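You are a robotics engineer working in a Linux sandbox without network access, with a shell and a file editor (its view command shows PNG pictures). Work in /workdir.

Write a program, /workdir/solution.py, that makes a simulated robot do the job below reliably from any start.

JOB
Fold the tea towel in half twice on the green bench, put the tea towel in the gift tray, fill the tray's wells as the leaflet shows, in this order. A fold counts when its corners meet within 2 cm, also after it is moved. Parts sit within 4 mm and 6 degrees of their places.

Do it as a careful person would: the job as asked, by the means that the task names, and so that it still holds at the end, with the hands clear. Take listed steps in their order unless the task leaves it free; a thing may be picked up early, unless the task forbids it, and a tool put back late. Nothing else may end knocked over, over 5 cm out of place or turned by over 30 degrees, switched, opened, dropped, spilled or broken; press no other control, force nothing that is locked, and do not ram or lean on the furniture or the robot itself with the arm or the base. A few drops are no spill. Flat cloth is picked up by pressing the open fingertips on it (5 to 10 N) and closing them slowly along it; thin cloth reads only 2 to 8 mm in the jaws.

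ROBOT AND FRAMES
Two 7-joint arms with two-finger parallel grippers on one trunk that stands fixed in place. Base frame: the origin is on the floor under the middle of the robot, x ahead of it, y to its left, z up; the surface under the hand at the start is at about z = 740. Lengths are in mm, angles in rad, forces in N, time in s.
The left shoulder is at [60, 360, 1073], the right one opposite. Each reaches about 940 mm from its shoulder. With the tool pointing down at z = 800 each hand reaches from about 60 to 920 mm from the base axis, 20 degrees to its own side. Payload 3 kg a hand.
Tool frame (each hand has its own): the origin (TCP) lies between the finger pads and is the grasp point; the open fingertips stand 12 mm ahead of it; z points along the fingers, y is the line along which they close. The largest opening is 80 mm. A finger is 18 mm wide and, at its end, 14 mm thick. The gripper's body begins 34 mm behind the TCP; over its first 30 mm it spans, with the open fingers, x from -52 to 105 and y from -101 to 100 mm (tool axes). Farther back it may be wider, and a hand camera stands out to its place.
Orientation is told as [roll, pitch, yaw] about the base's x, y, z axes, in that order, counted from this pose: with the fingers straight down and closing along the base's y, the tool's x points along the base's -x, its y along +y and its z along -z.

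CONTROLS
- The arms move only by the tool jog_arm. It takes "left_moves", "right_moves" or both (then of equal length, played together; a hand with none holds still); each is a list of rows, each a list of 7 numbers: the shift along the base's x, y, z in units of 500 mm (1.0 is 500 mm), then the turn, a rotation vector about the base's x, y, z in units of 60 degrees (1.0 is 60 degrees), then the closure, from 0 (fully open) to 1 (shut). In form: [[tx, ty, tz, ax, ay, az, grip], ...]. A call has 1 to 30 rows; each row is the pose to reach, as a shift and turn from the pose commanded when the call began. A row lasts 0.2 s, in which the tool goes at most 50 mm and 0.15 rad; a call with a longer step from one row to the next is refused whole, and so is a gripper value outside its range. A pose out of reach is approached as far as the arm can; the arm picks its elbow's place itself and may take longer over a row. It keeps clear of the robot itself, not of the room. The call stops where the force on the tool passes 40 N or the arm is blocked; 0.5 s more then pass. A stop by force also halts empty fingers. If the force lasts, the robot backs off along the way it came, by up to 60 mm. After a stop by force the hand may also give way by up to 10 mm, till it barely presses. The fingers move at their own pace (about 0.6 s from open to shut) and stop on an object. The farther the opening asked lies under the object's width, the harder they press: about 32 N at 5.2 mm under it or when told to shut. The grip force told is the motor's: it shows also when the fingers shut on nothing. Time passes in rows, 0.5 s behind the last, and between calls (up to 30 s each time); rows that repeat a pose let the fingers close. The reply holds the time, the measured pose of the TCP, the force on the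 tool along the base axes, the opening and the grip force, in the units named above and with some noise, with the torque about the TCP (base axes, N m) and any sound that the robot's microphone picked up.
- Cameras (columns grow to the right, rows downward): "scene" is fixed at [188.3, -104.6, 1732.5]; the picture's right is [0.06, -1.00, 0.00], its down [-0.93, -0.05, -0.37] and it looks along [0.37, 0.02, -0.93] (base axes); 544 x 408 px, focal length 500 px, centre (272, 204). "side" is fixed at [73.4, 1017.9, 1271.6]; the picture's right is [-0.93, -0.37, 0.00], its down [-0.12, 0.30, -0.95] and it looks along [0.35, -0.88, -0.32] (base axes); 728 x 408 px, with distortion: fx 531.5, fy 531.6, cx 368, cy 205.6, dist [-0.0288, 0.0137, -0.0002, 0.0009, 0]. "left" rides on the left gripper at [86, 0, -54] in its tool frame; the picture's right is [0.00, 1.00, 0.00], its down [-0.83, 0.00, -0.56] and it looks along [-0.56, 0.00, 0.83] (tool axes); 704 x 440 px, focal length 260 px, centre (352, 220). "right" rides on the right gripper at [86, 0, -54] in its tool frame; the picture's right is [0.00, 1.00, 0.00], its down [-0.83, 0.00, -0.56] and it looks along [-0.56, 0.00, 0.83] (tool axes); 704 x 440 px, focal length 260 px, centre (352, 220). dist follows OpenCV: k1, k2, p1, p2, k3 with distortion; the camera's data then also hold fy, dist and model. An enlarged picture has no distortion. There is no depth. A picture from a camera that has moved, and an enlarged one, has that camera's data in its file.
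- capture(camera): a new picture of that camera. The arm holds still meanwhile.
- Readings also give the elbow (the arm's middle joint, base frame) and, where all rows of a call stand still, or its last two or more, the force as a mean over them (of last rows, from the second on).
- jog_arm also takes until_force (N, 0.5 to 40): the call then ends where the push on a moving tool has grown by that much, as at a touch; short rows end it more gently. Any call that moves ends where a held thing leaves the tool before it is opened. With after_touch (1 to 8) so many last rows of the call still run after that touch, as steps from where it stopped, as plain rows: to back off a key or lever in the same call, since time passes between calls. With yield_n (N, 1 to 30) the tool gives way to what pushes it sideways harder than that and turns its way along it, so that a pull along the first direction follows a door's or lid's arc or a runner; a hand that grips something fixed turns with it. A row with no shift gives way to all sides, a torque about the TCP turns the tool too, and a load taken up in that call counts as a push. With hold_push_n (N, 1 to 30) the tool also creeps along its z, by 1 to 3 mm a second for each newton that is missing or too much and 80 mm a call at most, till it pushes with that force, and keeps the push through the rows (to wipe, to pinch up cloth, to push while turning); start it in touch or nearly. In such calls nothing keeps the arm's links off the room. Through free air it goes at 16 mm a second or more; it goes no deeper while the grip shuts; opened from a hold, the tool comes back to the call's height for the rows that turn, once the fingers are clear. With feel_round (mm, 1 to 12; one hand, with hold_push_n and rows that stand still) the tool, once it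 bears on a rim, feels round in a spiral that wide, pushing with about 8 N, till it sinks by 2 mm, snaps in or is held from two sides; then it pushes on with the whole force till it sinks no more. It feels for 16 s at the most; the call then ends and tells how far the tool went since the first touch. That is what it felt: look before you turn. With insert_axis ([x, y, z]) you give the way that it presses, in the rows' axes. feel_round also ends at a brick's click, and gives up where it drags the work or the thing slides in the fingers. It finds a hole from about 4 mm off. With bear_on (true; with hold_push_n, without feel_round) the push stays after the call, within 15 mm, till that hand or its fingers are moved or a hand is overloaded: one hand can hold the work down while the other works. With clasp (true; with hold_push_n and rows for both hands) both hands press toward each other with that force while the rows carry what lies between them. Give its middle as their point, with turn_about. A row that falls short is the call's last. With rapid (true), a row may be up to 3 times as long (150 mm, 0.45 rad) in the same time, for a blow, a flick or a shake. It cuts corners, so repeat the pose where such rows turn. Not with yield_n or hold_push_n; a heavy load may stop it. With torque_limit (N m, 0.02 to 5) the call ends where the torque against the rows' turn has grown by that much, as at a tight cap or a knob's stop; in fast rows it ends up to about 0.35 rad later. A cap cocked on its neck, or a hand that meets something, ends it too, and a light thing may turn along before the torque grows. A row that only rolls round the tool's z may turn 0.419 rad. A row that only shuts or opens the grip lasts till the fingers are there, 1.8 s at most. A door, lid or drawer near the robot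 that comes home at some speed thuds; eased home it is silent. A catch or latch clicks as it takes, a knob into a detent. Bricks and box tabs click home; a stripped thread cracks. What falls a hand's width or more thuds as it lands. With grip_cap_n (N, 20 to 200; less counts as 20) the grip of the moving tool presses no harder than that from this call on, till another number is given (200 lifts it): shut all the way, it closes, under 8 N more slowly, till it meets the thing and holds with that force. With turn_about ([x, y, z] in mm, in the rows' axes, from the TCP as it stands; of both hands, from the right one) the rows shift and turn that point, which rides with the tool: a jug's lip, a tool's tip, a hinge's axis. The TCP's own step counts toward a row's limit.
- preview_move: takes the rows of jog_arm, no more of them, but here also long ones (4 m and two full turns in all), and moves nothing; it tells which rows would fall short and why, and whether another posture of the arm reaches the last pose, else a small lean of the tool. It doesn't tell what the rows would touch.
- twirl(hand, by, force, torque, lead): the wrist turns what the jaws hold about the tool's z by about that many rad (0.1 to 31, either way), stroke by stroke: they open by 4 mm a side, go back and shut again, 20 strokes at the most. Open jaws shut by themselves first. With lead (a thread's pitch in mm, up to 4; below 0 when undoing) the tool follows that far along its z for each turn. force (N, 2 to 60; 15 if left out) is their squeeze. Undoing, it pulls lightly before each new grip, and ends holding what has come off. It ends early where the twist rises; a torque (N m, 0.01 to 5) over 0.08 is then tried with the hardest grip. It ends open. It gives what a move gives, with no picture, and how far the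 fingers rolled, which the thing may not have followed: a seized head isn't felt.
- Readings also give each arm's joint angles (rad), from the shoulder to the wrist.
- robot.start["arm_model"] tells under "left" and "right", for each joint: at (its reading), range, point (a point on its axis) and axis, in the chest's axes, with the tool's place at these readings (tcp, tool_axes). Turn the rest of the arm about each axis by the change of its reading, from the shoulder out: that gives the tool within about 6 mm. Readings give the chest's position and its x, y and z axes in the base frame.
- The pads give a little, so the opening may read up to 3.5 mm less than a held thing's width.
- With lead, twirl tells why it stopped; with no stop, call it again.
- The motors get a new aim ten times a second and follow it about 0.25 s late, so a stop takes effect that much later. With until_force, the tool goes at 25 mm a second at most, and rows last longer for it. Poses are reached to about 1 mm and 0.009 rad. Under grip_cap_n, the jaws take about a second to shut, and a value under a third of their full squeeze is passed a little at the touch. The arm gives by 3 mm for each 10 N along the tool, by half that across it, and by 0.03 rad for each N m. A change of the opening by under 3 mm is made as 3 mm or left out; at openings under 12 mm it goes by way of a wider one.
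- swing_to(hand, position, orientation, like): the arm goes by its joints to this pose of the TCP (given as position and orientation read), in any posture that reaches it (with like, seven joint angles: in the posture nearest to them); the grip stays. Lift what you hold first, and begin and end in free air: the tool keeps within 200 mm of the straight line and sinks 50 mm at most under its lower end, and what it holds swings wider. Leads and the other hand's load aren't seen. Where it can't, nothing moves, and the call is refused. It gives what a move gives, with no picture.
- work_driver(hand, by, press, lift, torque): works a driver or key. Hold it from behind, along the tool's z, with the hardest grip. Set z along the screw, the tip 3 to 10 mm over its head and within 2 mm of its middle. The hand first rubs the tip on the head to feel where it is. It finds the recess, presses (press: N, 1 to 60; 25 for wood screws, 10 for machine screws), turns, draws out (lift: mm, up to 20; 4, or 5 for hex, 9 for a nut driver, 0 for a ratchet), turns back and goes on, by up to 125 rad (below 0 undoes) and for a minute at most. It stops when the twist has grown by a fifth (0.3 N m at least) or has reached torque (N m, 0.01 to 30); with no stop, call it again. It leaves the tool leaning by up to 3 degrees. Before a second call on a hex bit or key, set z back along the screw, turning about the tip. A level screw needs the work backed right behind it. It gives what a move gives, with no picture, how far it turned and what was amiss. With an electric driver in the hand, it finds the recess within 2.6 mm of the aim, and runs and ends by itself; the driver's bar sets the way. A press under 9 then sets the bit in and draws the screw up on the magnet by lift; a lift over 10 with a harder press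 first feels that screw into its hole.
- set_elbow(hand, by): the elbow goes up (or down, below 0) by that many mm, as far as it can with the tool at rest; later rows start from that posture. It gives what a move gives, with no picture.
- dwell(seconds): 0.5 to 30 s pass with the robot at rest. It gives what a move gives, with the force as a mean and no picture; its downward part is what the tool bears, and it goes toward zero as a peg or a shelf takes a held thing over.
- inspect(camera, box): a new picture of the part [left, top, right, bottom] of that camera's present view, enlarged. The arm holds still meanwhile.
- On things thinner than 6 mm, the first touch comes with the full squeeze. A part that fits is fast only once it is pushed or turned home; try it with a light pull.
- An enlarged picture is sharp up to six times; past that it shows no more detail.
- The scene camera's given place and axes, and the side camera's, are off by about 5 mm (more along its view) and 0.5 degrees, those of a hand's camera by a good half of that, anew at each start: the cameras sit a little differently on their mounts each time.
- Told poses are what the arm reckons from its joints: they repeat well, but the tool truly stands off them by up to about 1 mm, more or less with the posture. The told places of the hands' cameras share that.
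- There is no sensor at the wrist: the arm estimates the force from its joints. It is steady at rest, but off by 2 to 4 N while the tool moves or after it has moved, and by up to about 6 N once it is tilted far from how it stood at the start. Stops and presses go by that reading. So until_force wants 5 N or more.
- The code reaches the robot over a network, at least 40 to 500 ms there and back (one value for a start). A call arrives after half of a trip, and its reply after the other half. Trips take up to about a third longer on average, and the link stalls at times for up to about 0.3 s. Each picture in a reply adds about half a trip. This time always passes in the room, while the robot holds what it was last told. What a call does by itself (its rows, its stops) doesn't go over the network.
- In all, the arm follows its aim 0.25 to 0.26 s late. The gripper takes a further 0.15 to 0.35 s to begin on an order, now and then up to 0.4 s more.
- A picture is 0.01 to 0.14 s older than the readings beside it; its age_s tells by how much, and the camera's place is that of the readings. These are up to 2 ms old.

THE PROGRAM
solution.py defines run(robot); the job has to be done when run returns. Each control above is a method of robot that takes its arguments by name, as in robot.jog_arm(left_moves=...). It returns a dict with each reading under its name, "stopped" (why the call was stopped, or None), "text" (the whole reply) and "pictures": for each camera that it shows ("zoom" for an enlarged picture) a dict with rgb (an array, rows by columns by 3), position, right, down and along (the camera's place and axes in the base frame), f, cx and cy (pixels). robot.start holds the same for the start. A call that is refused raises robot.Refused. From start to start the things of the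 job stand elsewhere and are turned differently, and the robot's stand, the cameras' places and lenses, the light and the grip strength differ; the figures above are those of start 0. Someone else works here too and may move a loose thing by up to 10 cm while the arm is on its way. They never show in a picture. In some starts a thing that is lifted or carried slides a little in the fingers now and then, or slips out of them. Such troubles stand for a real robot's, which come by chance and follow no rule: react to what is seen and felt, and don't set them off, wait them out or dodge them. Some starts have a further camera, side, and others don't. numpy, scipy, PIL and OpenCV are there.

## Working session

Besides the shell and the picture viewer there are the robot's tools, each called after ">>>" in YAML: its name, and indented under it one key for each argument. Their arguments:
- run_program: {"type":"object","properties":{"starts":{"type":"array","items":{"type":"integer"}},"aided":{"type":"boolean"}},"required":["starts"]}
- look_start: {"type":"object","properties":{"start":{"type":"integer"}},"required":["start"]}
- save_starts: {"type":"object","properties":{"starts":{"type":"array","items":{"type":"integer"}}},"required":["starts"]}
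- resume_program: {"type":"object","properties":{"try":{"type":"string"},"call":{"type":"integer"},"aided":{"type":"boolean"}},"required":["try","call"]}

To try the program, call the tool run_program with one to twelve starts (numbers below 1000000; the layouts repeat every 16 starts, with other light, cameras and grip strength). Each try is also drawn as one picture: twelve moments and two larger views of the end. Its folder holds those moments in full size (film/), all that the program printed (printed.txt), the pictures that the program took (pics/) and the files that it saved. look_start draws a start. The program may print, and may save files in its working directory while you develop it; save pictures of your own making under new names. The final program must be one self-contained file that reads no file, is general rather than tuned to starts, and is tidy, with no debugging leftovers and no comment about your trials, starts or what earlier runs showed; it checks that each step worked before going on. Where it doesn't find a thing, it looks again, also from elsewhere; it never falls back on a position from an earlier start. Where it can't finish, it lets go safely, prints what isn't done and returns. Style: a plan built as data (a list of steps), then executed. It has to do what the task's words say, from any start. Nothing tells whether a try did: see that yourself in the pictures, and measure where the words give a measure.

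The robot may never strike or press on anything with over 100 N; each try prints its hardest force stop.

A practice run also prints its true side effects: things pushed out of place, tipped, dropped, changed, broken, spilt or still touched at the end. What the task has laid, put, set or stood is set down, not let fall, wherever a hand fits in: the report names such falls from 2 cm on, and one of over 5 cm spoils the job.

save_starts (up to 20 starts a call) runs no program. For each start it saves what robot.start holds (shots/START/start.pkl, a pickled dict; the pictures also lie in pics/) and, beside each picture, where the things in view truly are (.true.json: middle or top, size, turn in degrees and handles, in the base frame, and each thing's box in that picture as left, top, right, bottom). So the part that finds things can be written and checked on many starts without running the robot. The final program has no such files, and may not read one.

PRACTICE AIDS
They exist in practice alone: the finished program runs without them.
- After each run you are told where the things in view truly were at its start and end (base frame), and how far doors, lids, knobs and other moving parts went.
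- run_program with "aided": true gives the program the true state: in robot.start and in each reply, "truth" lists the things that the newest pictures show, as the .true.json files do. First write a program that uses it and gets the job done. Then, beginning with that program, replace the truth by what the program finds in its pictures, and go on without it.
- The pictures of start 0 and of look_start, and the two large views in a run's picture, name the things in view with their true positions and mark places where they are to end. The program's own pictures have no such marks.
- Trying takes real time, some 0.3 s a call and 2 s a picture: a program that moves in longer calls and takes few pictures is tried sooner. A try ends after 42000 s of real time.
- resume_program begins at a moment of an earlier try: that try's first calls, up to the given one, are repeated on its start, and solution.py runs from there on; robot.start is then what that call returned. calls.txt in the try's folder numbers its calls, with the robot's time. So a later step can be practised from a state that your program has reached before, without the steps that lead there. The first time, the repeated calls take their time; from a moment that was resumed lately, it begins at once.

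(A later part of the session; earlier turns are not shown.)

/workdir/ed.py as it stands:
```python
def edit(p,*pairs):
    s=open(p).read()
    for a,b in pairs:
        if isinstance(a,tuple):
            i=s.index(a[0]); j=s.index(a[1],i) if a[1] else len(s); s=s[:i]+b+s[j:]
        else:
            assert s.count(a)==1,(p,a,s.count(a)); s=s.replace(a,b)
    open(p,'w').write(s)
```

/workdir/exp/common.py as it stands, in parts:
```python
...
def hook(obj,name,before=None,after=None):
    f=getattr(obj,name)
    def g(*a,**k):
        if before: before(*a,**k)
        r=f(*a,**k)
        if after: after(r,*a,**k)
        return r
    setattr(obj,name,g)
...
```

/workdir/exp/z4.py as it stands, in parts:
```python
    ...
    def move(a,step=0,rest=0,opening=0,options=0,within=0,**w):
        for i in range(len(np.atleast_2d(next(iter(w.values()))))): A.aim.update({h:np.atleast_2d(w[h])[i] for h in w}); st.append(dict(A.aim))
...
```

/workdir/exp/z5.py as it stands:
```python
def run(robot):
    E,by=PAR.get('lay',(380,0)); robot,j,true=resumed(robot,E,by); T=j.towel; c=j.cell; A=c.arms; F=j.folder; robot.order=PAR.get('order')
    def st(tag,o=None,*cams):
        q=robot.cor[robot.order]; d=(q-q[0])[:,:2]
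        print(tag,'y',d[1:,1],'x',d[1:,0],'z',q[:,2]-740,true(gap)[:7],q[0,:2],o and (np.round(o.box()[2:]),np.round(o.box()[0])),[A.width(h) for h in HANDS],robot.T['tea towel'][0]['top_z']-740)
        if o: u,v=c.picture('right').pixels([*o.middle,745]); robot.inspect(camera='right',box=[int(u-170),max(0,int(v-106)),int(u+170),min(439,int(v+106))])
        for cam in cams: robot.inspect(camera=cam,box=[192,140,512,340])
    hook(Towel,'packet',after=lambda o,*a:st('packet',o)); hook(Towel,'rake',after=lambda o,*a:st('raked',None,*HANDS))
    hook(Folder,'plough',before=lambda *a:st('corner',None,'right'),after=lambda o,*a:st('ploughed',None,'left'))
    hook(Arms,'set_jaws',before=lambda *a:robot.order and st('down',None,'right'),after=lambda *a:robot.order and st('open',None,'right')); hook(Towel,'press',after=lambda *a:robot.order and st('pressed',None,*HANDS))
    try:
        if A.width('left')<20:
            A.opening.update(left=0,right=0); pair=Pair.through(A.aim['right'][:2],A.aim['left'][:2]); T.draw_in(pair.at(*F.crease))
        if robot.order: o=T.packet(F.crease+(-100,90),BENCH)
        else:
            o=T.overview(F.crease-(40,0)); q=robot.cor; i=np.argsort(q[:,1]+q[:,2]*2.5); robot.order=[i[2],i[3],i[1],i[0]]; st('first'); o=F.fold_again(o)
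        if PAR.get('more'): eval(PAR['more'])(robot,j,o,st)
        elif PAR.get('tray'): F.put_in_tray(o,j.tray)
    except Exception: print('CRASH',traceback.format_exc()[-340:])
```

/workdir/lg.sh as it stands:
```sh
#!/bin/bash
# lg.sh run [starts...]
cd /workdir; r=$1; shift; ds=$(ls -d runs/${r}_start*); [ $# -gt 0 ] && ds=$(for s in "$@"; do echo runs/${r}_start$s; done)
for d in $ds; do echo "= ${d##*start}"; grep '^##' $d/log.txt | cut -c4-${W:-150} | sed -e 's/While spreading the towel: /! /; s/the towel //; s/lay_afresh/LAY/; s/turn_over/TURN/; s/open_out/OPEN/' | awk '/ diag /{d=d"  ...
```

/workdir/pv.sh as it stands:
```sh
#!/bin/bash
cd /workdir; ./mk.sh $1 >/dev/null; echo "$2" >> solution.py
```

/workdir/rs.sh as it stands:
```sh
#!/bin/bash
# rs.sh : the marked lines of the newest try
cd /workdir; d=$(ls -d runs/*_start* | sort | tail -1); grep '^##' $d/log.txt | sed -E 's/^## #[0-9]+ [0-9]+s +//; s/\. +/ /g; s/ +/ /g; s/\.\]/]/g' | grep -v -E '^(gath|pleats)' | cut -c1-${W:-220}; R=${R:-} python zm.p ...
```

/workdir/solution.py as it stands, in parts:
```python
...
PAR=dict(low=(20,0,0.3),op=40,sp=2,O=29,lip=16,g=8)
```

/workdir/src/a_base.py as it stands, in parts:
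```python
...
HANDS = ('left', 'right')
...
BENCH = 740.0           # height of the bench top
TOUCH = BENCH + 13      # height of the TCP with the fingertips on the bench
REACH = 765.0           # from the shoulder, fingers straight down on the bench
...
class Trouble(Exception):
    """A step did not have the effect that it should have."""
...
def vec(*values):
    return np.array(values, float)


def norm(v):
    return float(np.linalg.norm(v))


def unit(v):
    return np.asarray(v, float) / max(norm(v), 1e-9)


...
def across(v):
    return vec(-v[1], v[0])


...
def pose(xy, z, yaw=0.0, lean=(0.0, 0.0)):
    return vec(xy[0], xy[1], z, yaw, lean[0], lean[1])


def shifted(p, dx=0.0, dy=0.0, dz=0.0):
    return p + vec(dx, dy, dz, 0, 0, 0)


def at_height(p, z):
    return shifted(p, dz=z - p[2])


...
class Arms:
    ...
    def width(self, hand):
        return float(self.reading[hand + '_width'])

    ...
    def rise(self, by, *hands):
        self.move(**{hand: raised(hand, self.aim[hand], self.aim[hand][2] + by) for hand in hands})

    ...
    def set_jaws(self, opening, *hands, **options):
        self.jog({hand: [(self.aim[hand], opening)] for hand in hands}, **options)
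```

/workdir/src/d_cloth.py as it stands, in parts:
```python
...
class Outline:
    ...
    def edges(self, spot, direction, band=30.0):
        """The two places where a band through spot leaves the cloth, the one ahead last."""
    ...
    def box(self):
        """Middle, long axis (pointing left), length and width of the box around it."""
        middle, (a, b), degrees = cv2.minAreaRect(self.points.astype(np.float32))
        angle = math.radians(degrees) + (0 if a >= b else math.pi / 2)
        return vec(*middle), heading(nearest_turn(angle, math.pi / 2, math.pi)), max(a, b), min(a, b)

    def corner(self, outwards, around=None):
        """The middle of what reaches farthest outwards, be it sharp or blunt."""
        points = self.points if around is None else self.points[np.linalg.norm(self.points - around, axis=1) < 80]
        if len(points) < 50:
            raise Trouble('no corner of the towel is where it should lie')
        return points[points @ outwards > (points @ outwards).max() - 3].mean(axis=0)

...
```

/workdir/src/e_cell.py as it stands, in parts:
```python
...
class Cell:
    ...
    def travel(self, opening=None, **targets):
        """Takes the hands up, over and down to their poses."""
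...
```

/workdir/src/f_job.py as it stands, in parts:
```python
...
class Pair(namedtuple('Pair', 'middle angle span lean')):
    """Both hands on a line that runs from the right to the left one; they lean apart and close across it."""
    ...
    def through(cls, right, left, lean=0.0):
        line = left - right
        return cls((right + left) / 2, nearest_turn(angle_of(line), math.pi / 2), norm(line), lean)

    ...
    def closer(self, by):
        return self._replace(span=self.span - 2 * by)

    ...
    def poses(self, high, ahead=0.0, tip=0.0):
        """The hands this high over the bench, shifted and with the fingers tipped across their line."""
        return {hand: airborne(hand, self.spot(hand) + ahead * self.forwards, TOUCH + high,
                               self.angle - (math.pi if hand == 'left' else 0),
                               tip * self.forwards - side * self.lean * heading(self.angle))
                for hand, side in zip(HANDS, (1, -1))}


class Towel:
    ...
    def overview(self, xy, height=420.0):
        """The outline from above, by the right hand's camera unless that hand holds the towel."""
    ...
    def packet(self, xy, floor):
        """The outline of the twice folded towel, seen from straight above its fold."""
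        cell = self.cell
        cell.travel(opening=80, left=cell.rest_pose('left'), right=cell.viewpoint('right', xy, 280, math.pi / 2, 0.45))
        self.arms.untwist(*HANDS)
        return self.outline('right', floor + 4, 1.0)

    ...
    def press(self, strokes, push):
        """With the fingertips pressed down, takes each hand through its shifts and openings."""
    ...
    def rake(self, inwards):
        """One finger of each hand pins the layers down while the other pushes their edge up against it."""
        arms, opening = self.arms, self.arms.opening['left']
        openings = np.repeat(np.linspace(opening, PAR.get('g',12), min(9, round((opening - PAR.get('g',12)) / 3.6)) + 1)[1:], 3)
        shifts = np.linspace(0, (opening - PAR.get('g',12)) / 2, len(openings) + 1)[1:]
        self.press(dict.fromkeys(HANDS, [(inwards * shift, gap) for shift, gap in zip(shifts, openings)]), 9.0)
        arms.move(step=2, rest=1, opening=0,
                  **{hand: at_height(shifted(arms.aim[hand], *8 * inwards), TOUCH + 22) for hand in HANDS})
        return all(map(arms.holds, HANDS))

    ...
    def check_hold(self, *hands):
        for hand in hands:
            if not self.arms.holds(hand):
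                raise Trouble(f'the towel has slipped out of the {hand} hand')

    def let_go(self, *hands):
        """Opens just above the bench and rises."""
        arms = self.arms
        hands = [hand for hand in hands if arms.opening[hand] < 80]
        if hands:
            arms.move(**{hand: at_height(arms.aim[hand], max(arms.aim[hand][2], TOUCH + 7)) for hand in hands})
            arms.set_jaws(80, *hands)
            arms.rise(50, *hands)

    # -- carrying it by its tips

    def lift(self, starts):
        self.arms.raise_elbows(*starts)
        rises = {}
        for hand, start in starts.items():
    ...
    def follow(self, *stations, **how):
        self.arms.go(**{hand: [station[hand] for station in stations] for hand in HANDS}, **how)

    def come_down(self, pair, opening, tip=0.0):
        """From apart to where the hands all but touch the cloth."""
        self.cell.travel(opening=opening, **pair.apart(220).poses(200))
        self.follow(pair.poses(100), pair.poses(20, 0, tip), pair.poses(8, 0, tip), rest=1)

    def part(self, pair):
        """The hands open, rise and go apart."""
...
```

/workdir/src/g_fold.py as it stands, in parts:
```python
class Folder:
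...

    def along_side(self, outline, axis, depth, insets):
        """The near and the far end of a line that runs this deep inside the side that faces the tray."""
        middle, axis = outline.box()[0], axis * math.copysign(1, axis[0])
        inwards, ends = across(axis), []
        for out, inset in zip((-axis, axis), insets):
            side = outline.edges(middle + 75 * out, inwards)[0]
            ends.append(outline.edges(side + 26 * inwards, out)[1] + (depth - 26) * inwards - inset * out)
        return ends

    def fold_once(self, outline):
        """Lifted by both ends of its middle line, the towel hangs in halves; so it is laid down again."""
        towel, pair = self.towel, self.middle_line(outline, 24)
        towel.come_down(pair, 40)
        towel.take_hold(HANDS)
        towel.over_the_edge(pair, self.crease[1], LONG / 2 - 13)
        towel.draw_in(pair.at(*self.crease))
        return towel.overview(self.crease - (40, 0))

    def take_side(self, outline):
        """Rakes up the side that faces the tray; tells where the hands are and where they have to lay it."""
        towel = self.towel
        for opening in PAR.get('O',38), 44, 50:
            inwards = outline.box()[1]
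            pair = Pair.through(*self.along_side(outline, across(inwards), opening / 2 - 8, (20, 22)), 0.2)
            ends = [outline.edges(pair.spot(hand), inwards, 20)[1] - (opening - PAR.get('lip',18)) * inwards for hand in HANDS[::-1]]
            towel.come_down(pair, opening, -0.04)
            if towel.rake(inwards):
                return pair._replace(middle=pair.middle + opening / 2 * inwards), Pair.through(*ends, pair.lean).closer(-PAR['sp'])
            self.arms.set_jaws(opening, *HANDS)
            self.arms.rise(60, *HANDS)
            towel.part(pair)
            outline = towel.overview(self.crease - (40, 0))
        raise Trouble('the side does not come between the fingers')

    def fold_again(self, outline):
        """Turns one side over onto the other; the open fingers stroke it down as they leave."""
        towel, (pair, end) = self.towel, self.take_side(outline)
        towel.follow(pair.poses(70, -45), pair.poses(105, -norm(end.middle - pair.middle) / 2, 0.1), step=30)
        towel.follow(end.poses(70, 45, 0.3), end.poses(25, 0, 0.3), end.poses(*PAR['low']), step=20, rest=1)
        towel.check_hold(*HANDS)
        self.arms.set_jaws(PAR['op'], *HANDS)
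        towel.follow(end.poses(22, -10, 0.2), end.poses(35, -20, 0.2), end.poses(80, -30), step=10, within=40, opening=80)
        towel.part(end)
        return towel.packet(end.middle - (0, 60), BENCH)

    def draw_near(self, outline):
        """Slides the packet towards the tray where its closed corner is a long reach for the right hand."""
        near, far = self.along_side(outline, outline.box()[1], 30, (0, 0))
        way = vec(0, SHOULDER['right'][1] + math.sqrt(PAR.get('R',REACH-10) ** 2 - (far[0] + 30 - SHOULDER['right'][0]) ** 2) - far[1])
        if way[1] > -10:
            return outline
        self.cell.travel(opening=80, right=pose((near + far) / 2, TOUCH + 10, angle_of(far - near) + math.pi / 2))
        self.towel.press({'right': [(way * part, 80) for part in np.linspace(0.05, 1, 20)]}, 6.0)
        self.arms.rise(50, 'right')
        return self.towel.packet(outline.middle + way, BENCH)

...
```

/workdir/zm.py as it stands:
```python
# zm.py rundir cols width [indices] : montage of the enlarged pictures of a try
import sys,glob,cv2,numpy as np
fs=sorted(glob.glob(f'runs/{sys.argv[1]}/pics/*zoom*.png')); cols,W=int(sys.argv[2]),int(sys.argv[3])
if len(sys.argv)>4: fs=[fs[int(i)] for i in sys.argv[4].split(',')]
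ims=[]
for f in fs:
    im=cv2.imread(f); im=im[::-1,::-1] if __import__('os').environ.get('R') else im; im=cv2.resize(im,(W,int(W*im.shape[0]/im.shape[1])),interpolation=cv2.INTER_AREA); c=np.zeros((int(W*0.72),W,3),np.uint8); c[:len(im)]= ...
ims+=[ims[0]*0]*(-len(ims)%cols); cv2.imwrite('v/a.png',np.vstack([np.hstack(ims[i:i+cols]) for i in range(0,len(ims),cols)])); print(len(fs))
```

View /workdir/v/a.png

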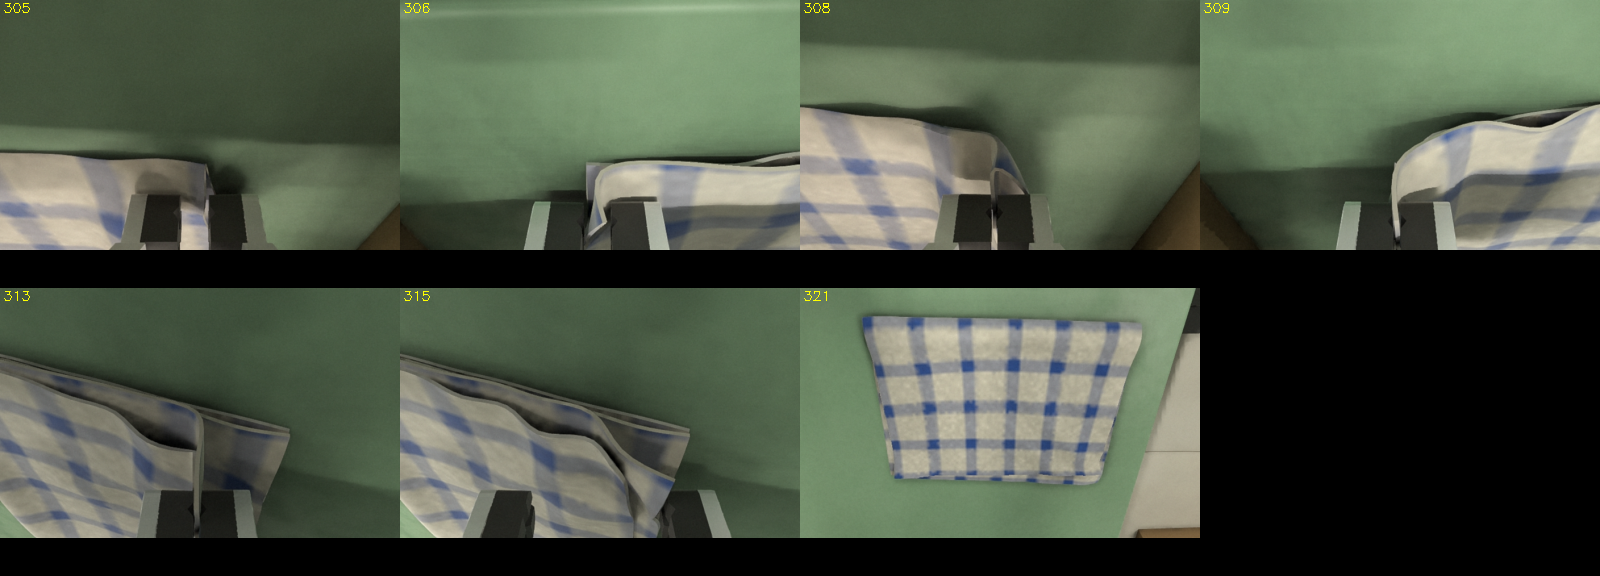

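```bash
cd /workdir; python - <<'E'
from ed import edit
edit('src/g_fold.py',("opening / 2 - 8, (20, 22))","opening / 2 - 8, PAR.get('ins',(20, 22)))"))
open('exp/z5.py','a').write('''def flatten(robot,j,o,st):
    T=j.towel; A=T.arms; ax=o.box()[1]*np.sign(o.box()[1][0]); out=across(ax); q=o.corner(unit(out-ax))+10*ax
    gl=[pose(q-b*out,TOUCH+h,0) for b,h in ((50,16),(26,12),(12,6))]
    j.cell.travel(opening=0,right=gl[0]); A.move(step=8,right=gl); T.press({'right':[(vec(0,0),0)]*3},8); st('on',None,'right'); A.rise(50,'right'); T.packet(o.middle,BENCH)
''')
E
./pv.sh z5 "PAR=dict(low=(22,0,0.35),op=40,sp=2,O=40,lip=21,g=12,ins=(40,18),more='flatten')"
```

```text
(no output)
```

>>> resume_program:
  try: "141_start56"
  call: 249
  aided: true

```text
start 56: the program ran to its end; ended at 658 s after 35 calls; force stops 0; side effects: none; picture: runs/148_start56/film.png
truly, at the start (base frame, mm): tea towel middle [589.0, 253.0, 759.0], its own corners [[551.0, 177.0, 741.0], [627.0, 156.0, 741.0], [574.0, 331.0, 741.0], [508.0, 360.0, 741.0]], 26% lying open; green bench top [745.0, 0.0, 740.0], turned 90.0 degrees; gift tray top [550.0, -243.0, 744.0], turned 90.0 degrees; copper cup middle [661.0, -60.0, 770.0], turned 137.0 degrees; copper cup middle [758.0, -225.0, 770.0], turned -139.0 degrees; tea tin middle [805.0, -10.0, 775.0], turned 116.0 degrees; pocket flask middle [778.0, -418.0, 820.0], turned 134.0 degrees; gift tray middle [550.0, -280.0, 757.0], turned -90.0 degrees; gift leaflet middle [988.0, -21.0, 873.0], turned -88.0 degrees
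truly, at the end (base frame, mm): tea towel middle [540.0, 156.0, 746.0], its own corners [[429.0, 236.0, 743.0], [420.0, 237.0, 741.0], [526.0, 50.0, 741.0], [429.0, 236.0, 741.0]], 27% lying open; green bench top [745.0, 0.0, 740.0], turned 90.0 degrees; gift tray top [550.0, -243.0, 744.0], turned 90.0 degrees; copper cup middle [560.0, -566.0, 770.0], turned 139.0 degrees; copper cup middle [758.0, -225.0, 770.0], turned -139.0 degrees; tea tin middle [650.0, -567.0, 775.0], turned 118.0 degrees; pocket flask middle [440.0, -567.0, 820.0], turned 133.0 degrees
```

```bash
cd /workdir; ./rs.sh 5 320
```

```text
first y [ 0 -318 -325] x [0 3 0] z [ 1 3 17 1] GAPS 2 [417 240] None [80.2, 80.2] 17.0
pressed y [ 0 -315 -323] x [0 5 3] z [ 1 3 17 1] GAPS 2 [417 239] None [22.0, 22.0] 17.0
raked y [ 0 -286 -324] x [ 0 -1 0] z [ 1 3 37 1] GAPS 2 [430 236] None [3.4, 1.9] 38.0
down y [ 0 -4 -184] x [ 0 -1 98] z [ 1 3 29 1] GAPS 2 [429 236] None [3.0, 1.9] 38.0
open y [ 0 0 -186] x [ 0 -3 97] z [1 3 2 1] GAPS 2 [429 236] None [40.3, 39.9] 31.0
packet y [ 0 -1 -186] x [ 0 -9 97] z [1 3 1 1] GAPS 2 [429 236] (([241., 204]), ([542., 155])) [80.2, 79.8] 30.0
pressed y [ 0 3 -187] x [ 0 -10 96] z [0 1 3 1] GAPS 1 [430 237] None [80.2, 0.0] 29.0
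on y [ 0 3 -187] x [ 0 -10 96] z [0 1 3 1] GAPS 1 [430 237] None [80.2, 0.0] 29.0
packet y [ 0 1 -186] x [ 0 -9 97] z [1 3 1 1] GAPS 2 [429 236] (([240., 204]), ([542., 155])) [80.2, 79.8] 30.0
02:51:39
```

View /workdir/v/a.png

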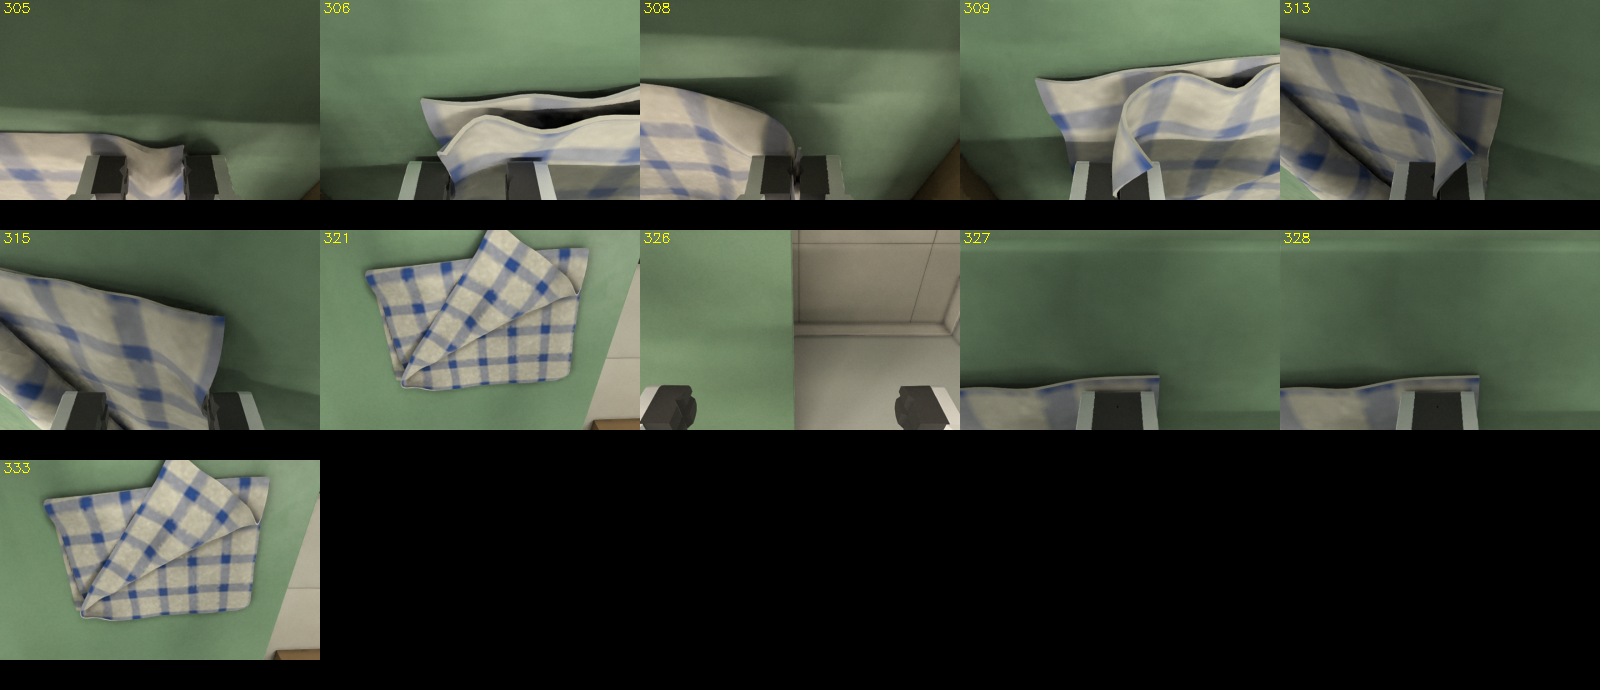

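```bash
cd /workdir; grep 'rake' runs/148_start56/log.txt | sed -E 's/ J[-0-9.,]+//g' | cut -c1-330 | head -5; for r in 141 142 144 145 146 147; do grep -m1 'rake2\?>press t' runs/${r}_start56/log.txt | sed -E 's/ J[-0-9.,]+//g' | cut -c1-200; done
```

```text
6 jog_arm rake>press>touch_down t=614  | l [628 -76 754] F[2 -0 3] w39.9 | r [458 -77 755] F[1 0 6] w39.9
7 jog_arm take_side>rake>press t=618 stopped in row 16 (left hand): the held thing left the tool; the commanded pose is now the measured one | l [628 -69 754] F[-0 -1 2] w22.0 | r [459 -68 756] F[2 -1 3] w22.0
8 inspect take_side>rake>st
9 inspect take_side>rake>st
10 jog_arm fold_again>take_side>rake t=622  | l [629 -61 775] F[-0 -0 -1] w3.4 | r [459 -60 775] F[2 0 2] w1.9
11 jog_arm rake2>press t=619  | l [621 -63 754] F[-3 -3 10] w7.2 | r [439 -61 756] F[7 -1 10] w2.7
9 jog_arm rake2>press t=623 stopped in row 19 (right hand): the held thing left the tool; the commanded pose is now the measured one | l [624 -67 755] F[1 -1 3] w11.4 | r [438 -65 757] F[3 -0 1] w10.6
8 jog_arm take_side>rake>press t=625  | l [622 -62 755] F[-2 -1 10] w2.3 | r [439 -60 756] F[4 -0 12] w2.7
7 jog_arm take_side>rake>press t=622 stopped in row 19 (right hand): the held thing left the tool; the commanded pose is now the measured one | l [623 -68 755] F[-1 -1 2] w15.2 | r [439 -68 756] F[3 2
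7 jog_arm take_side>rake>press t=622 stopped in row 19 (right hand): the held thing left the tool; the commanded pose is now the measured one | l [623 -68 755] F[-1 -1 2] w15.2 | r [439 -68 756] F[3 2
7 jog_arm take_side>rake>press t=621 stopped in row 20 (right hand): the held thing left the tool; the commanded pose is now the measured one | l [624 -73 756] F[-0 -0 5] w8.4 | r [437 -71 758] F[0 -1
```

```bash
cd /workdir; ls runs | cut -d_ -f1 | uniq -c | awk '$1>3{printf "%s:%s ",$2,$1}'; echo; for r in 120 135; do ./lg.sh $r | grep -E '^=|second [0-9]|half again' | grep -v ' a[0-9]' | sed -E 's/ w[0-9,]+ l[0-9,]+//; s/Could not fold in half again://; s/^#[0-9]+ //' | grep -v 'after the second' | cut -c1-130; done; sed -n '/def fold_again/,/packet/p' old/src_120/g_fold.py; grep -n -A12 'def halve\|def hang' old/src_120/g_fold.py | head -30
```

```text
019:12 020:5 021:12 023:8 024:8 025:8 026:8 028:10 053:4 054:8 059:8 062:12 067:12 107:12 120:12 135:12 
= 72
second 265x196 GAP 182 [[24,-86,1],[106,56,1],[-72,22,1],[-58,8,1]]  g[80] g[40] p[6.2,2.1]
second 258x237 GAP 185 [[-56,-19,1],[0,-47,1],[104,76,3],[-48,-10,8]]  g[80] g[40] p[7.4,2.1]
= 73
second 257x171 GAP 38 [[-17,-4,3],[-15,0,4],[20,6,4],[13,0,13]]  g[80] g[40] p[3.3,3.0]
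= 74
second 241x168 GAP 16 [[7,-4,1],[5,1,2],[-4,3,6],[-7,1,8]]  g[80] g[40] p[6.5,3.5]
= 75
second 269x253 GAP 182 [[-93,-34,1],[78,28,3],[58,45,9],[-44,-40,10]]  g[80] g[40] p[3.9,5.8]
second 294x244 GAP 187 [[-98,-23,1],[12,56,10],[86,9,12],[-1,-41,14]]  g[80] g[40] p[3.4,2.3]
= 76
second 231x170 GAP 13 [[-3,-6,1],[1,3,3],[2,3,9],[0,-1,10]]  g[80] g[40] p[4.0,5.5]
second 231x167 GAP 14 [[-2,-5,1],[-1,1,2],[4,2,10],[-1,1,14]]  g[80] g[40] p[3.6,4.0]
= 77
second 247x178 GAP 25 [[8,-5,1],[-9,10,1],[4,-11,1],[-3,5,6]]  g[80] g[40] p[3.5,7.2]
second 244x171 GAP 20 [[-4,4,1],[10,5,1],[4,-11,2],[-10,1,3]]  g[80] g[40] p[3.5,5.2]
= 78
second 236x164 GAP 16 [[0,-9,1],[-4,1,3],[2,6,5],[2,2,8]]  g[80] g[40] p[5.0,3.4]
= 79
second 242x170 GAP 20 [[0,-9,1],[-2,7,1],[8,3,2],[-6,-2,17]]  g[80] g[40] p[3.5,3.7]
= 80
second 250x178 GAP 32 [[19,4,1],[-12,2,1],[7,-10,1],[-13,2,6]]  g[80] g[40] p[7.0,2.2]
second 251x189 GAP 56 [[16,28,1],[-19,-16,4],[-5,-19,10],[8,7,16]]  g[80] g[40] p[5.2,2.8]
= 81
second 236x182 GAP 35 [[-9,-10,2],[11,19,4],[1,-5,4],[-2,-3,15]]  g[80] g[40] p[5.0,2.7]
= 82
= 84
= 100
second 225x168 GAP 18 [[3,-1,1],[-6,-3,2],[9,6,5],[-5,-2,7]]  g[80] p[5.6,12.9]
second 231x159 GAP 31 [[6,2,1],[9,13,2],[-7,-6,8],[-9,-9,15]]  g[80] p[7.3,3.6]
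= 85
second 383x225 GAPS 46 118 [43,17,2] [0,0,0]  g[80] p[10.5,5.1]
second 232x173 GAP 27 [[1,3,1],[-8,-13,1],[2,1,3],[4,9,10]]  g[80] p[6.2,4.3]
= 86
= 87
second 259x174 GAP 40 [[18,12,1],[17,-8,1],[-18,-1,8],[-18,-3,9]]  g[80] p[11.1,3.0]
= 89
= 91
second 233x166 GAP 16 [[0,-7,1],[-1,-3,2],[2,7,3],[-1,3,13]]  g[80] p[6.5,3.0]
= 92
 the hems are not between the fingers.
= 94
second 241x167 GAP 15 [[-3,2,1],[4,-4,1],[6,-1,2],[-6,3,9]]  g[80] p[6.5,2.7]
= 95
second 235x165 GAP 17 [[-4,-10,1],[4,5,2],[0,2,3],[0,2,5]]  g[80] p[4.4,3.4]
= 96
second 266x251 GAP 143 [[30,10,1],[78,26,1],[-49,-19,1],[-58,-17,2]]  g[80] p[3.5,4.4]
second 235x168 GAP 9 [[6,0,2],[-2,-5,2],[-2,4,4],[-2,0,8]]  g[80] p[5.5,2.8]
= 97
second 244x177 GAP 32 [[2,-16,1],[12,14,1],[-7,3,1],[-8,0,4]]  g[80] p[5.8,2.6]
= 98
second 262x256 GAP 190 [[92,33,1],[78,10,1],[-85,-36,1],[-84,-8,5]]  g[80] p[3.5,4.9]
second 234x165 GAP 18 [[-1,-9,1],[7,7,1],[-3,-1,6],[-2,2,8]]  g[80] p[3.5,3.2]
    def fold_again(self, outline):
        """A pleat in the first fold raises both layers in a ridge, which the other hand then takes."""
        towel, pair = self.towel, self.middle_line(outline, (43, 20), 0.25)
        towel.come_down(pair, 80)
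        self.arms.move(opening=40, right=pair.poses(25)['right'])
        towel.take_hold(['left'], FOUR_SHEETS, 35)
        self.arms.move(right=pair.poses(8)['right'])
        towel.take_hold(['right'])
        towel.over_the_edge(pair, self.place[1] + 230, SHORT / 2 - 20)
        bend = ((110, 260), 1.5), ((180, 270), 1.1), ((218, 245), 0.6), ((225, 195), 0.15), ((207, 125), 0.0)
        towel.draw_in(*(pair.at(*self.place + shift, angle) for shift, angle in bend))
        return towel.packet(self.place + (195, 180), BENCH)
```

```bash
cd /workdir; python - <<'E'
from ed import edit
s=open('src/f_job.py').read()
edit('src/f_job.py',(s[s.index("        arms, opening = self.arms, self.arms.opening['left']"):s.index("        return all(map(arms.holds, HANDS))")],
'''        arms = self.arms
        for _ in range(3):
            arms.opening.update({hand: arms.width(hand) for hand in HANDS})
            rows = math.ceil(max(arms.opening.values()) / 3.6)
            shut = np.clip(np.arange(-1, rows + 5) / rows, 0, 1)        # the jaws answer later than the arm
            if rows < 3 or not self.press({hand: [(inwards * (gap - 3) / 2 * (a + b) / 2, gap * (1 - c))
                                                  for a, b, c in zip(shut, shut[1:], shut[2:])]
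                                           for hand, gap in arms.opening.items()}, PAR.get('push',15.0)):
                break
        arms.move(step=8, rest=2, opening=0,
                  **{hand: at_height(shifted(arms.aim[hand], *5 * inwards), TOUCH + 22) for hand in HANDS})
'''))
E
./pv.sh z5 "PAR=dict(low=(22,0,0.35),op=40,sp=2,O=43,lip=28,ins=(20,20),more='flatten')"
```

```text
(no output)
```

>>> resume_program:
  try: "141_start56"
  call: 249
  aided: true

```text
start 56: the program ran to its end; ended at 656 s after 35 calls; force stops 0; side effects: none; picture: runs/149_start56/film.png
truly, at the start (base frame, mm): tea towel middle [589.0, 253.0, 759.0], its own corners [[551.0, 177.0, 741.0], [627.0, 156.0, 741.0], [574.0, 331.0, 741.0], [508.0, 360.0, 741.0]], 26% lying open; green bench top [745.0, 0.0, 740.0], turned 90.0 degrees; gift tray top [550.0, -243.0, 744.0], turned 90.0 degrees; copper cup middle [661.0, -60.0, 770.0], turned 137.0 degrees; copper cup middle [758.0, -225.0, 770.0], turned -139.0 degrees; tea tin middle [805.0, -10.0, 775.0], turned 116.0 degrees; pocket flask middle [778.0, -418.0, 820.0], turned 134.0 degrees; gift tray middle [550.0, -280.0, 757.0], turned -90.0 degrees; gift leaflet middle [988.0, -21.0, 873.0], turned -88.0 degrees
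truly, at the end (base frame, mm): tea towel middle [525.0, 174.0, 744.0], its own corners [[422.0, 243.0, 743.0], [416.0, 270.0, 741.0], [411.0, 248.0, 748.0], [422.0, 243.0, 741.0]], 28% lying open; green bench top [745.0, 0.0, 740.0], turned 90.0 degrees; gift tray top [550.0, -243.0, 744.0], turned 90.0 degrees; copper cup middle [560.0, -566.0, 770.0], turned 139.0 degrees; copper cup middle [758.0, -225.0, 770.0], turned -139.0 degrees; tea tin middle [650.0, -567.0, 775.0], turned 118.0 degrees; pocket flask middle [440.0, -567.0, 820.0], turned 133.0 degrees
```

```bash
cd /workdir; ./rs.sh 5 320; grep -c stopped runs/149*/log.txt
```

```text
first y [ 0 -318 -325] x [0 3 0] z [ 1 3 17 1] GAPS 2 [417 240] None [80.2, 80.2] 17.0
pressed y [ 0 -286 -297] x [0 8 1] z [ 1 3 25 10] GAPS 2 [422 236] None [3.4, 8.0] 25.0
raked y [ 0 -287 -287] x [0 1 1] z [ 1 3 44 28] GAPS 2 [422 236] None [3.4, 2.3] 44.0
down y [ 0 -4 -10] x [ 0 -4 -4] z [ 1 3 44 30] GAP 43 [423 236] None [3.0, 2.3] 44.0
open y [ 0 18 0] x [ 0 0 -7] z [ 1 3 31 22] GAP 35 [421 234] None [40.3, 40.3] 40.0
packet y [ 0 26 5] x [ 0 -6 -10] z [ 1 3 1 10] GAP 27 [421 234] (([243., 188]), ([529., 181])) [80.2, 80.2] 27.0
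pressed y [ 0 29 5] x [ -1 -6 -11] z [0 1 1 3] GAP 30 [422 243] None [80.2, 0.0] 27.0
on y [ 0 29 5] x [ -1 -6 -11] z [0 1 1 3] GAP 30 [422 243] None [80.2, 0.0] 27.0
packet y [ 0 27 5] x [ 0 -6 -11] z [1 3 1 8] GAP 28 [422 243] (([243., 187]), ([528., 184])) [80.2, 80.2] 27.0
02:57:50
0
```

View /workdir/v/a.png

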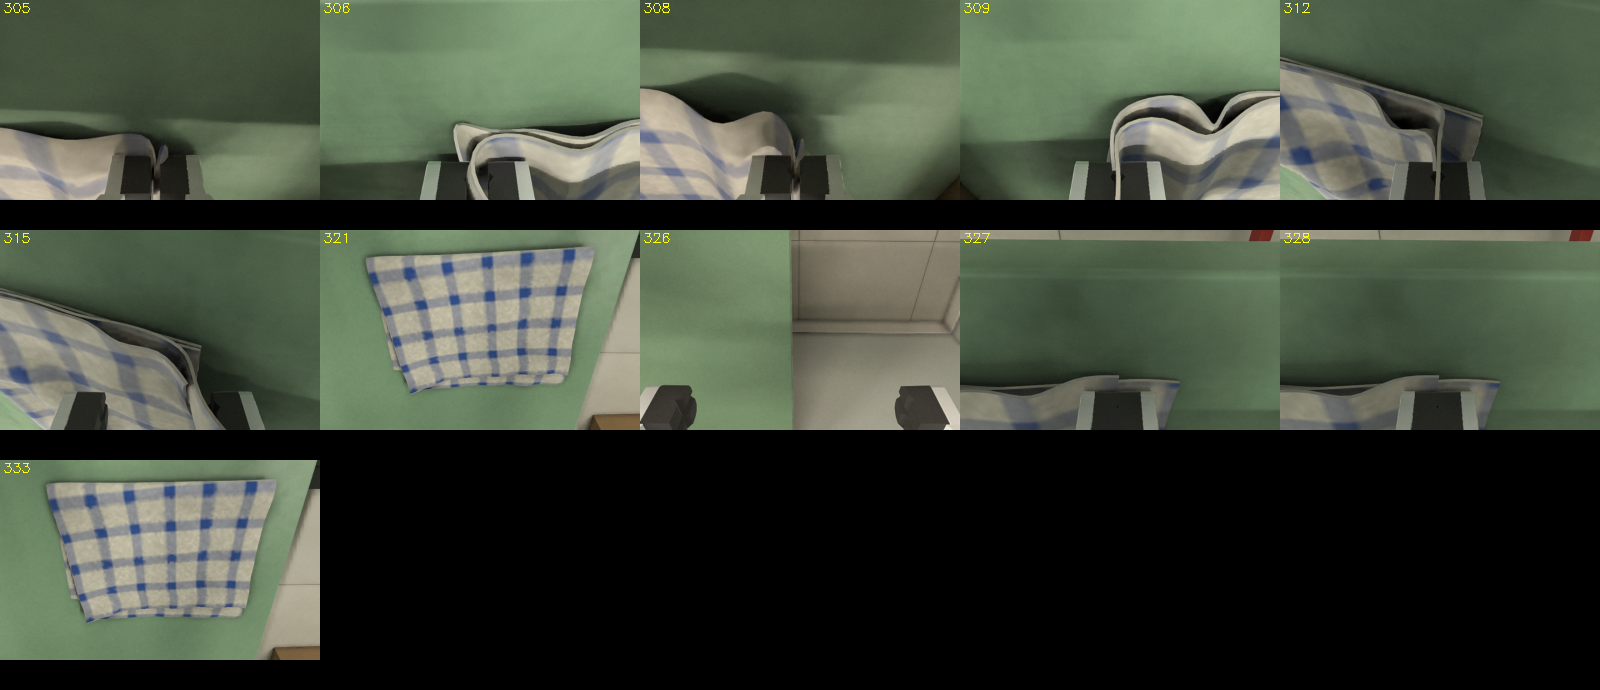

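```bash
cd /workdir; grep '^##' runs/137_start56/log.txt | cut -c1-150 | head -4;  grep 'rake' runs/137_start56/log.txt | sed -E 's/ J[-0-9.,]+//g' | cut -c1-200 | sed -n 2,5p; sed -i "s/towel.come_down(pair, opening, -0.04)/towel.come_down(pair, opening, -PAR['tip'])/" src/g_fold.py; ./pv.sh z5 "PAR=dict(low=(22,0,0.35),op=40,sp=2,O=38,lip=28,ins=(20,20),tip=0.0)"
```

```text
## #6 598s first y [  -1. -318. -325.] x [1. 4. 1.] z [ 1.  3. 17.  1.] GAPS 2  [431. 216.] None [80.2, 80.2] 17.0
## #10 612s raked y [  -7. -297. -297.] x [-5. 25. 14.] z [ 1.  2. 33.  6.] GAPS 9  [434. 211.] None [0.0, 2.3] 33.0
## #12 614s tried y [  -7. -293. -293.] x [-5. 23. 13.] z [ 1.  2. 50. 23.] GAPS 9  [434. 212.] None [0.0, 1.9] 50.0
## #13 616s apex y [  -6. -168. -170.] x [-6. 19.  9.] z [  1.   2. 133. 106.] GAPS 9  [438. 225.] None [0.0, 1.9] 133.0
8 jog_arm rake2>come_down>follow t=607  | l [638 -102 761] F[0 -0 3] w38.4 | r [463 -102 762] F[0 2 0] w37.6
9 jog_arm rake2>press>touch_down t=609  | l [638 -103 755] F[-1 0 6] w38.4 | r [463 -102 756] F[2 -0 7] w37.2
10 jog_arm rake2>press t=612  | l [638 -89 755] F[-1 -2 8] w0.0 | r [464 -86 756] F[3 0 8] w2.3
## #10 612s raked y [  -7. -297. -297.] x [-5. 25. 14.] z [ 1.  2. 33.  6.] GAPS 9  [434. 211.] None [0.0, 2.3] 33.0
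```

>>> resume_program:
  try: "141_start56"
  call: 249
  aided: true

```text
start 56: the program ran to its end; ended at 638 s after 23 calls; force stops 0; side effects: none; picture: runs/150_start56/film.png
truly, at the start (base frame, mm): tea towel middle [589.0, 253.0, 759.0], its own corners [[551.0, 177.0, 741.0], [627.0, 156.0, 741.0], [574.0, 331.0, 741.0], [508.0, 360.0, 741.0]], 26% lying open; green bench top [745.0, 0.0, 740.0], turned 90.0 degrees; gift tray top [550.0, -243.0, 744.0], turned 90.0 degrees; copper cup middle [661.0, -60.0, 770.0], turned 137.0 degrees; copper cup middle [758.0, -225.0, 770.0], turned -139.0 degrees; tea tin middle [805.0, -10.0, 775.0], turned 116.0 degrees; pocket flask middle [778.0, -418.0, 820.0], turned 134.0 degrees; gift tray middle [550.0, -280.0, 757.0], turned -90.0 degrees; gift leaflet middle [988.0, -21.0, 873.0], turned -88.0 degrees
truly, at the end (base frame, mm): tea towel middle [525.0, 165.0, 744.0], its own corners [[419.0, 234.0, 742.0], [420.0, 257.0, 741.0], [420.0, 247.0, 750.0], [423.0, 239.0, 741.0]], 27% lying open; green bench top [745.0, 0.0, 740.0], turned 90.0 degrees; gift tray top [550.0, -243.0, 744.0], turned 90.0 degrees; copper cup middle [560.0, -566.0, 770.0], turned 139.0 degrees; copper cup middle [758.0, -225.0, 770.0], turned -139.0 degrees; tea tin middle [650.0, -567.0, 775.0], turned 118.0 degrees; pocket flask middle [440.0, -567.0, 820.0], turned 133.0 degrees
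```

```bash
cd /workdir; ./rs.sh 4 400; grep -c stopped runs/150*/log.txt
```

```text
first y [ 0 -318 -325] x [0 3 0] z [ 1 3 17 1] GAPS 2 [417 240] None [80.2, 80.2] 17.0
pressed y [ -6 -292 -292] x [-4 6 -3] z [ 1 2 23 1] GAPS 7 [422 232] None [4.2, 2.7] 23.0
raked y [ -5 -288 -288] x [-4 4 -5] z [ 1 2 39 17] GAPS 6 [422 232] None [1.1, 2.7] 39.0
down y [ -5 -5 -12] x [ -4 -2 -10] z [ 1 2 38 19] GAP 37 [423 239] None [1.1, 2.7] 38.0
open y [-6 11 -4] x [-5 3 -2] z [ 1 2 31 23] GAP 35 [424 240] None [40.3, 39.5] 31.0
packet y [-5 18 8] x [-4 -3 -3] z [ 1 2 1 10] GAP 23 [423 239] (([243., 173]), ([528., 172])) [80.2, 79.8] 19.0
03:02:19
0
```

View /workdir/v/a.png

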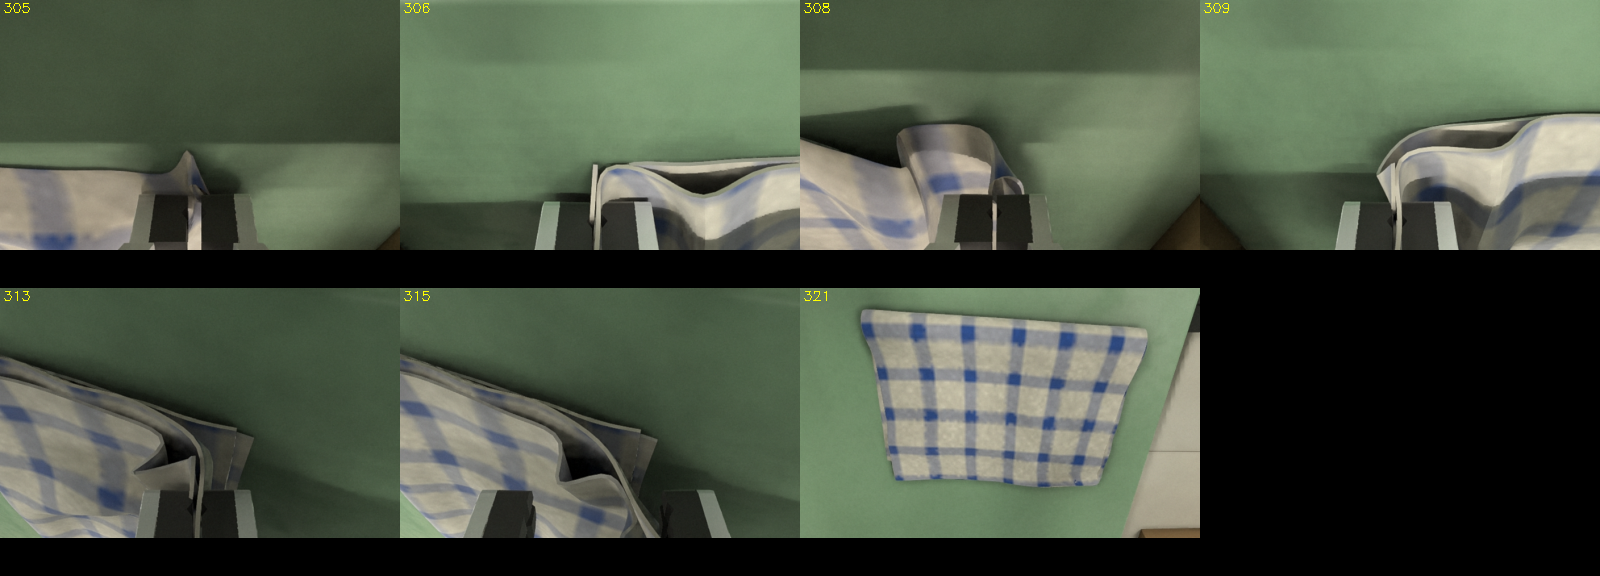

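```bash
cd /workdir; python - <<'E'
from ed import edit
s=open('src/g_fold.py').read()
edit('src/g_fold.py',(s[s.index("    def along_side("):s.index("    def fold_once(")],
'''    def along_side(self, outline, axis, depths, insets):
        """The near and the far end of a line that runs this deep inside the side that faces the tray."""
        middle, axis = outline.box()[0], axis * math.copysign(1, axis[0])
        inwards, ends = across(axis), []
        for out, depth, inset in zip((-axis, axis), depths, insets):
            side = outline.edges(middle + 80 * out, inwards)[0]
            ends.append(outline.edges(side + 26 * inwards, out)[1] + (depth - 26) * inwards - inset * out)
        return ends

'''),
(s[s.index("    def take_side("):s.index("    def draw_near(")],
'''    def take_side(self, outline):
        """Rakes up the side that faces the tray; tells where the hands are and where they have to lay it."""
        towel = self.towel
        for bites in vec(30, 38), vec(34, 44), vec(38, 50):
            inwards = outline.box()[1]
            spots = self.along_side(outline, across(inwards), (bites - 8) / 2, (20, 22))
            ends = [outline.edges(spot, inwards, 20)[1] - (bite - 6) * inwards for spot, bite in zip(spots, bites)]
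            pair = Pair.through(*spots, 0.2)
            self.arms.opening.update(right=bites[0] + 8, left=bites[1] + 8)
            towel.come_down(pair, None, -0.04)
            if towel.rake(inwards):
                return pair._replace(middle=pair.middle + 20 * inwards), Pair.through(*ends, pair.lean).closer(-1)
            self.arms.set_jaws(40, *HANDS)
            self.arms.rise(60, *HANDS)
            towel.part(pair)
            outline = towel.overview(self.crease - (40, 0))
        raise Trouble('the side does not come between the fingers')

    def fold_again(self, outline):
        """Turns one side over onto the other."""
        towel, (pair, end) = self.towel, self.take_side(outline)
        towel.follow(pair.poses(70, -45), pair.poses(105, -norm(end.middle - pair.middle) / 2, 0.1), step=30)
        towel.follow(end.poses(70, 45, 0.3), end.poses(22, 0, 0.35), step=20, rest=1)
        towel.check_hold(*HANDS)
        self.arms.set_jaws(40, *HANDS)
        towel.follow(end.poses(22, -10, 0.2), end.poses(35, -20, 0.2), end.poses(80, -30), step=10, within=40, opening=80)
        towel.part(end)
        return towel.packet(end.middle - (0, 60), BENCH)

'''))
edit('src/f_job.py',("PAR.get('push',15.0)","12.0"))
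edit('src/g_fold.py',("PAR.get('R',REACH-10)","(REACH - 10)"))
edit('exp/z5.py',("hook(Towel,'press',after=lambda *a:robot.order and st('pressed',None,*HANDS))",""))
E
./pv.sh z5 "PAR=dict(tray=1)"
```

```text
(no output)
```

>>> resume_program:
  try: "141_start56"
  call: 244
  aided: true

```text
start 56: the program ran to its end; ended at 637 s after 25 calls; force stops 0; side effects: none; picture: runs/151_start56/film.png
truly, at the start (base frame, mm): tea towel middle [589.0, 253.0, 759.0], its own corners [[551.0, 177.0, 741.0], [627.0, 156.0, 741.0], [574.0, 331.0, 741.0], [508.0, 360.0, 741.0]], 26% lying open; green bench top [745.0, 0.0, 740.0], turned 90.0 degrees; gift tray top [550.0, -243.0, 744.0], turned 90.0 degrees; copper cup middle [661.0, -60.0, 770.0], turned 137.0 degrees; copper cup middle [758.0, -225.0, 770.0], turned -139.0 degrees; tea tin middle [805.0, -10.0, 775.0], turned 116.0 degrees; pocket flask middle [778.0, -418.0, 820.0], turned 134.0 degrees; gift tray middle [550.0, -280.0, 757.0], turned -90.0 degrees; gift leaflet middle [988.0, -21.0, 873.0], turned -88.0 degrees
truly, at the end (base frame, mm): tea towel middle [510.0, 157.0, 744.0], its own corners [[400.0, 233.0, 742.0], [400.0, 236.0, 742.0], [403.0, 221.0, 754.0], [402.0, 235.0, 741.0]], 27% lying open; green bench top [745.0, 0.0, 740.0], turned 90.0 degrees; gift tray top [550.0, -243.0, 744.0], turned 90.0 degrees; copper cup middle [560.0, -566.0, 770.0], turned 139.0 degrees; copper cup middle [758.0, -225.0, 770.0], turned -139.0 degrees; tea tin middle [650.0, -567.0, 775.0], turned 118.0 degrees; pocket flask middle [440.0, -567.0, 820.0], turned 133.0 degrees
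```

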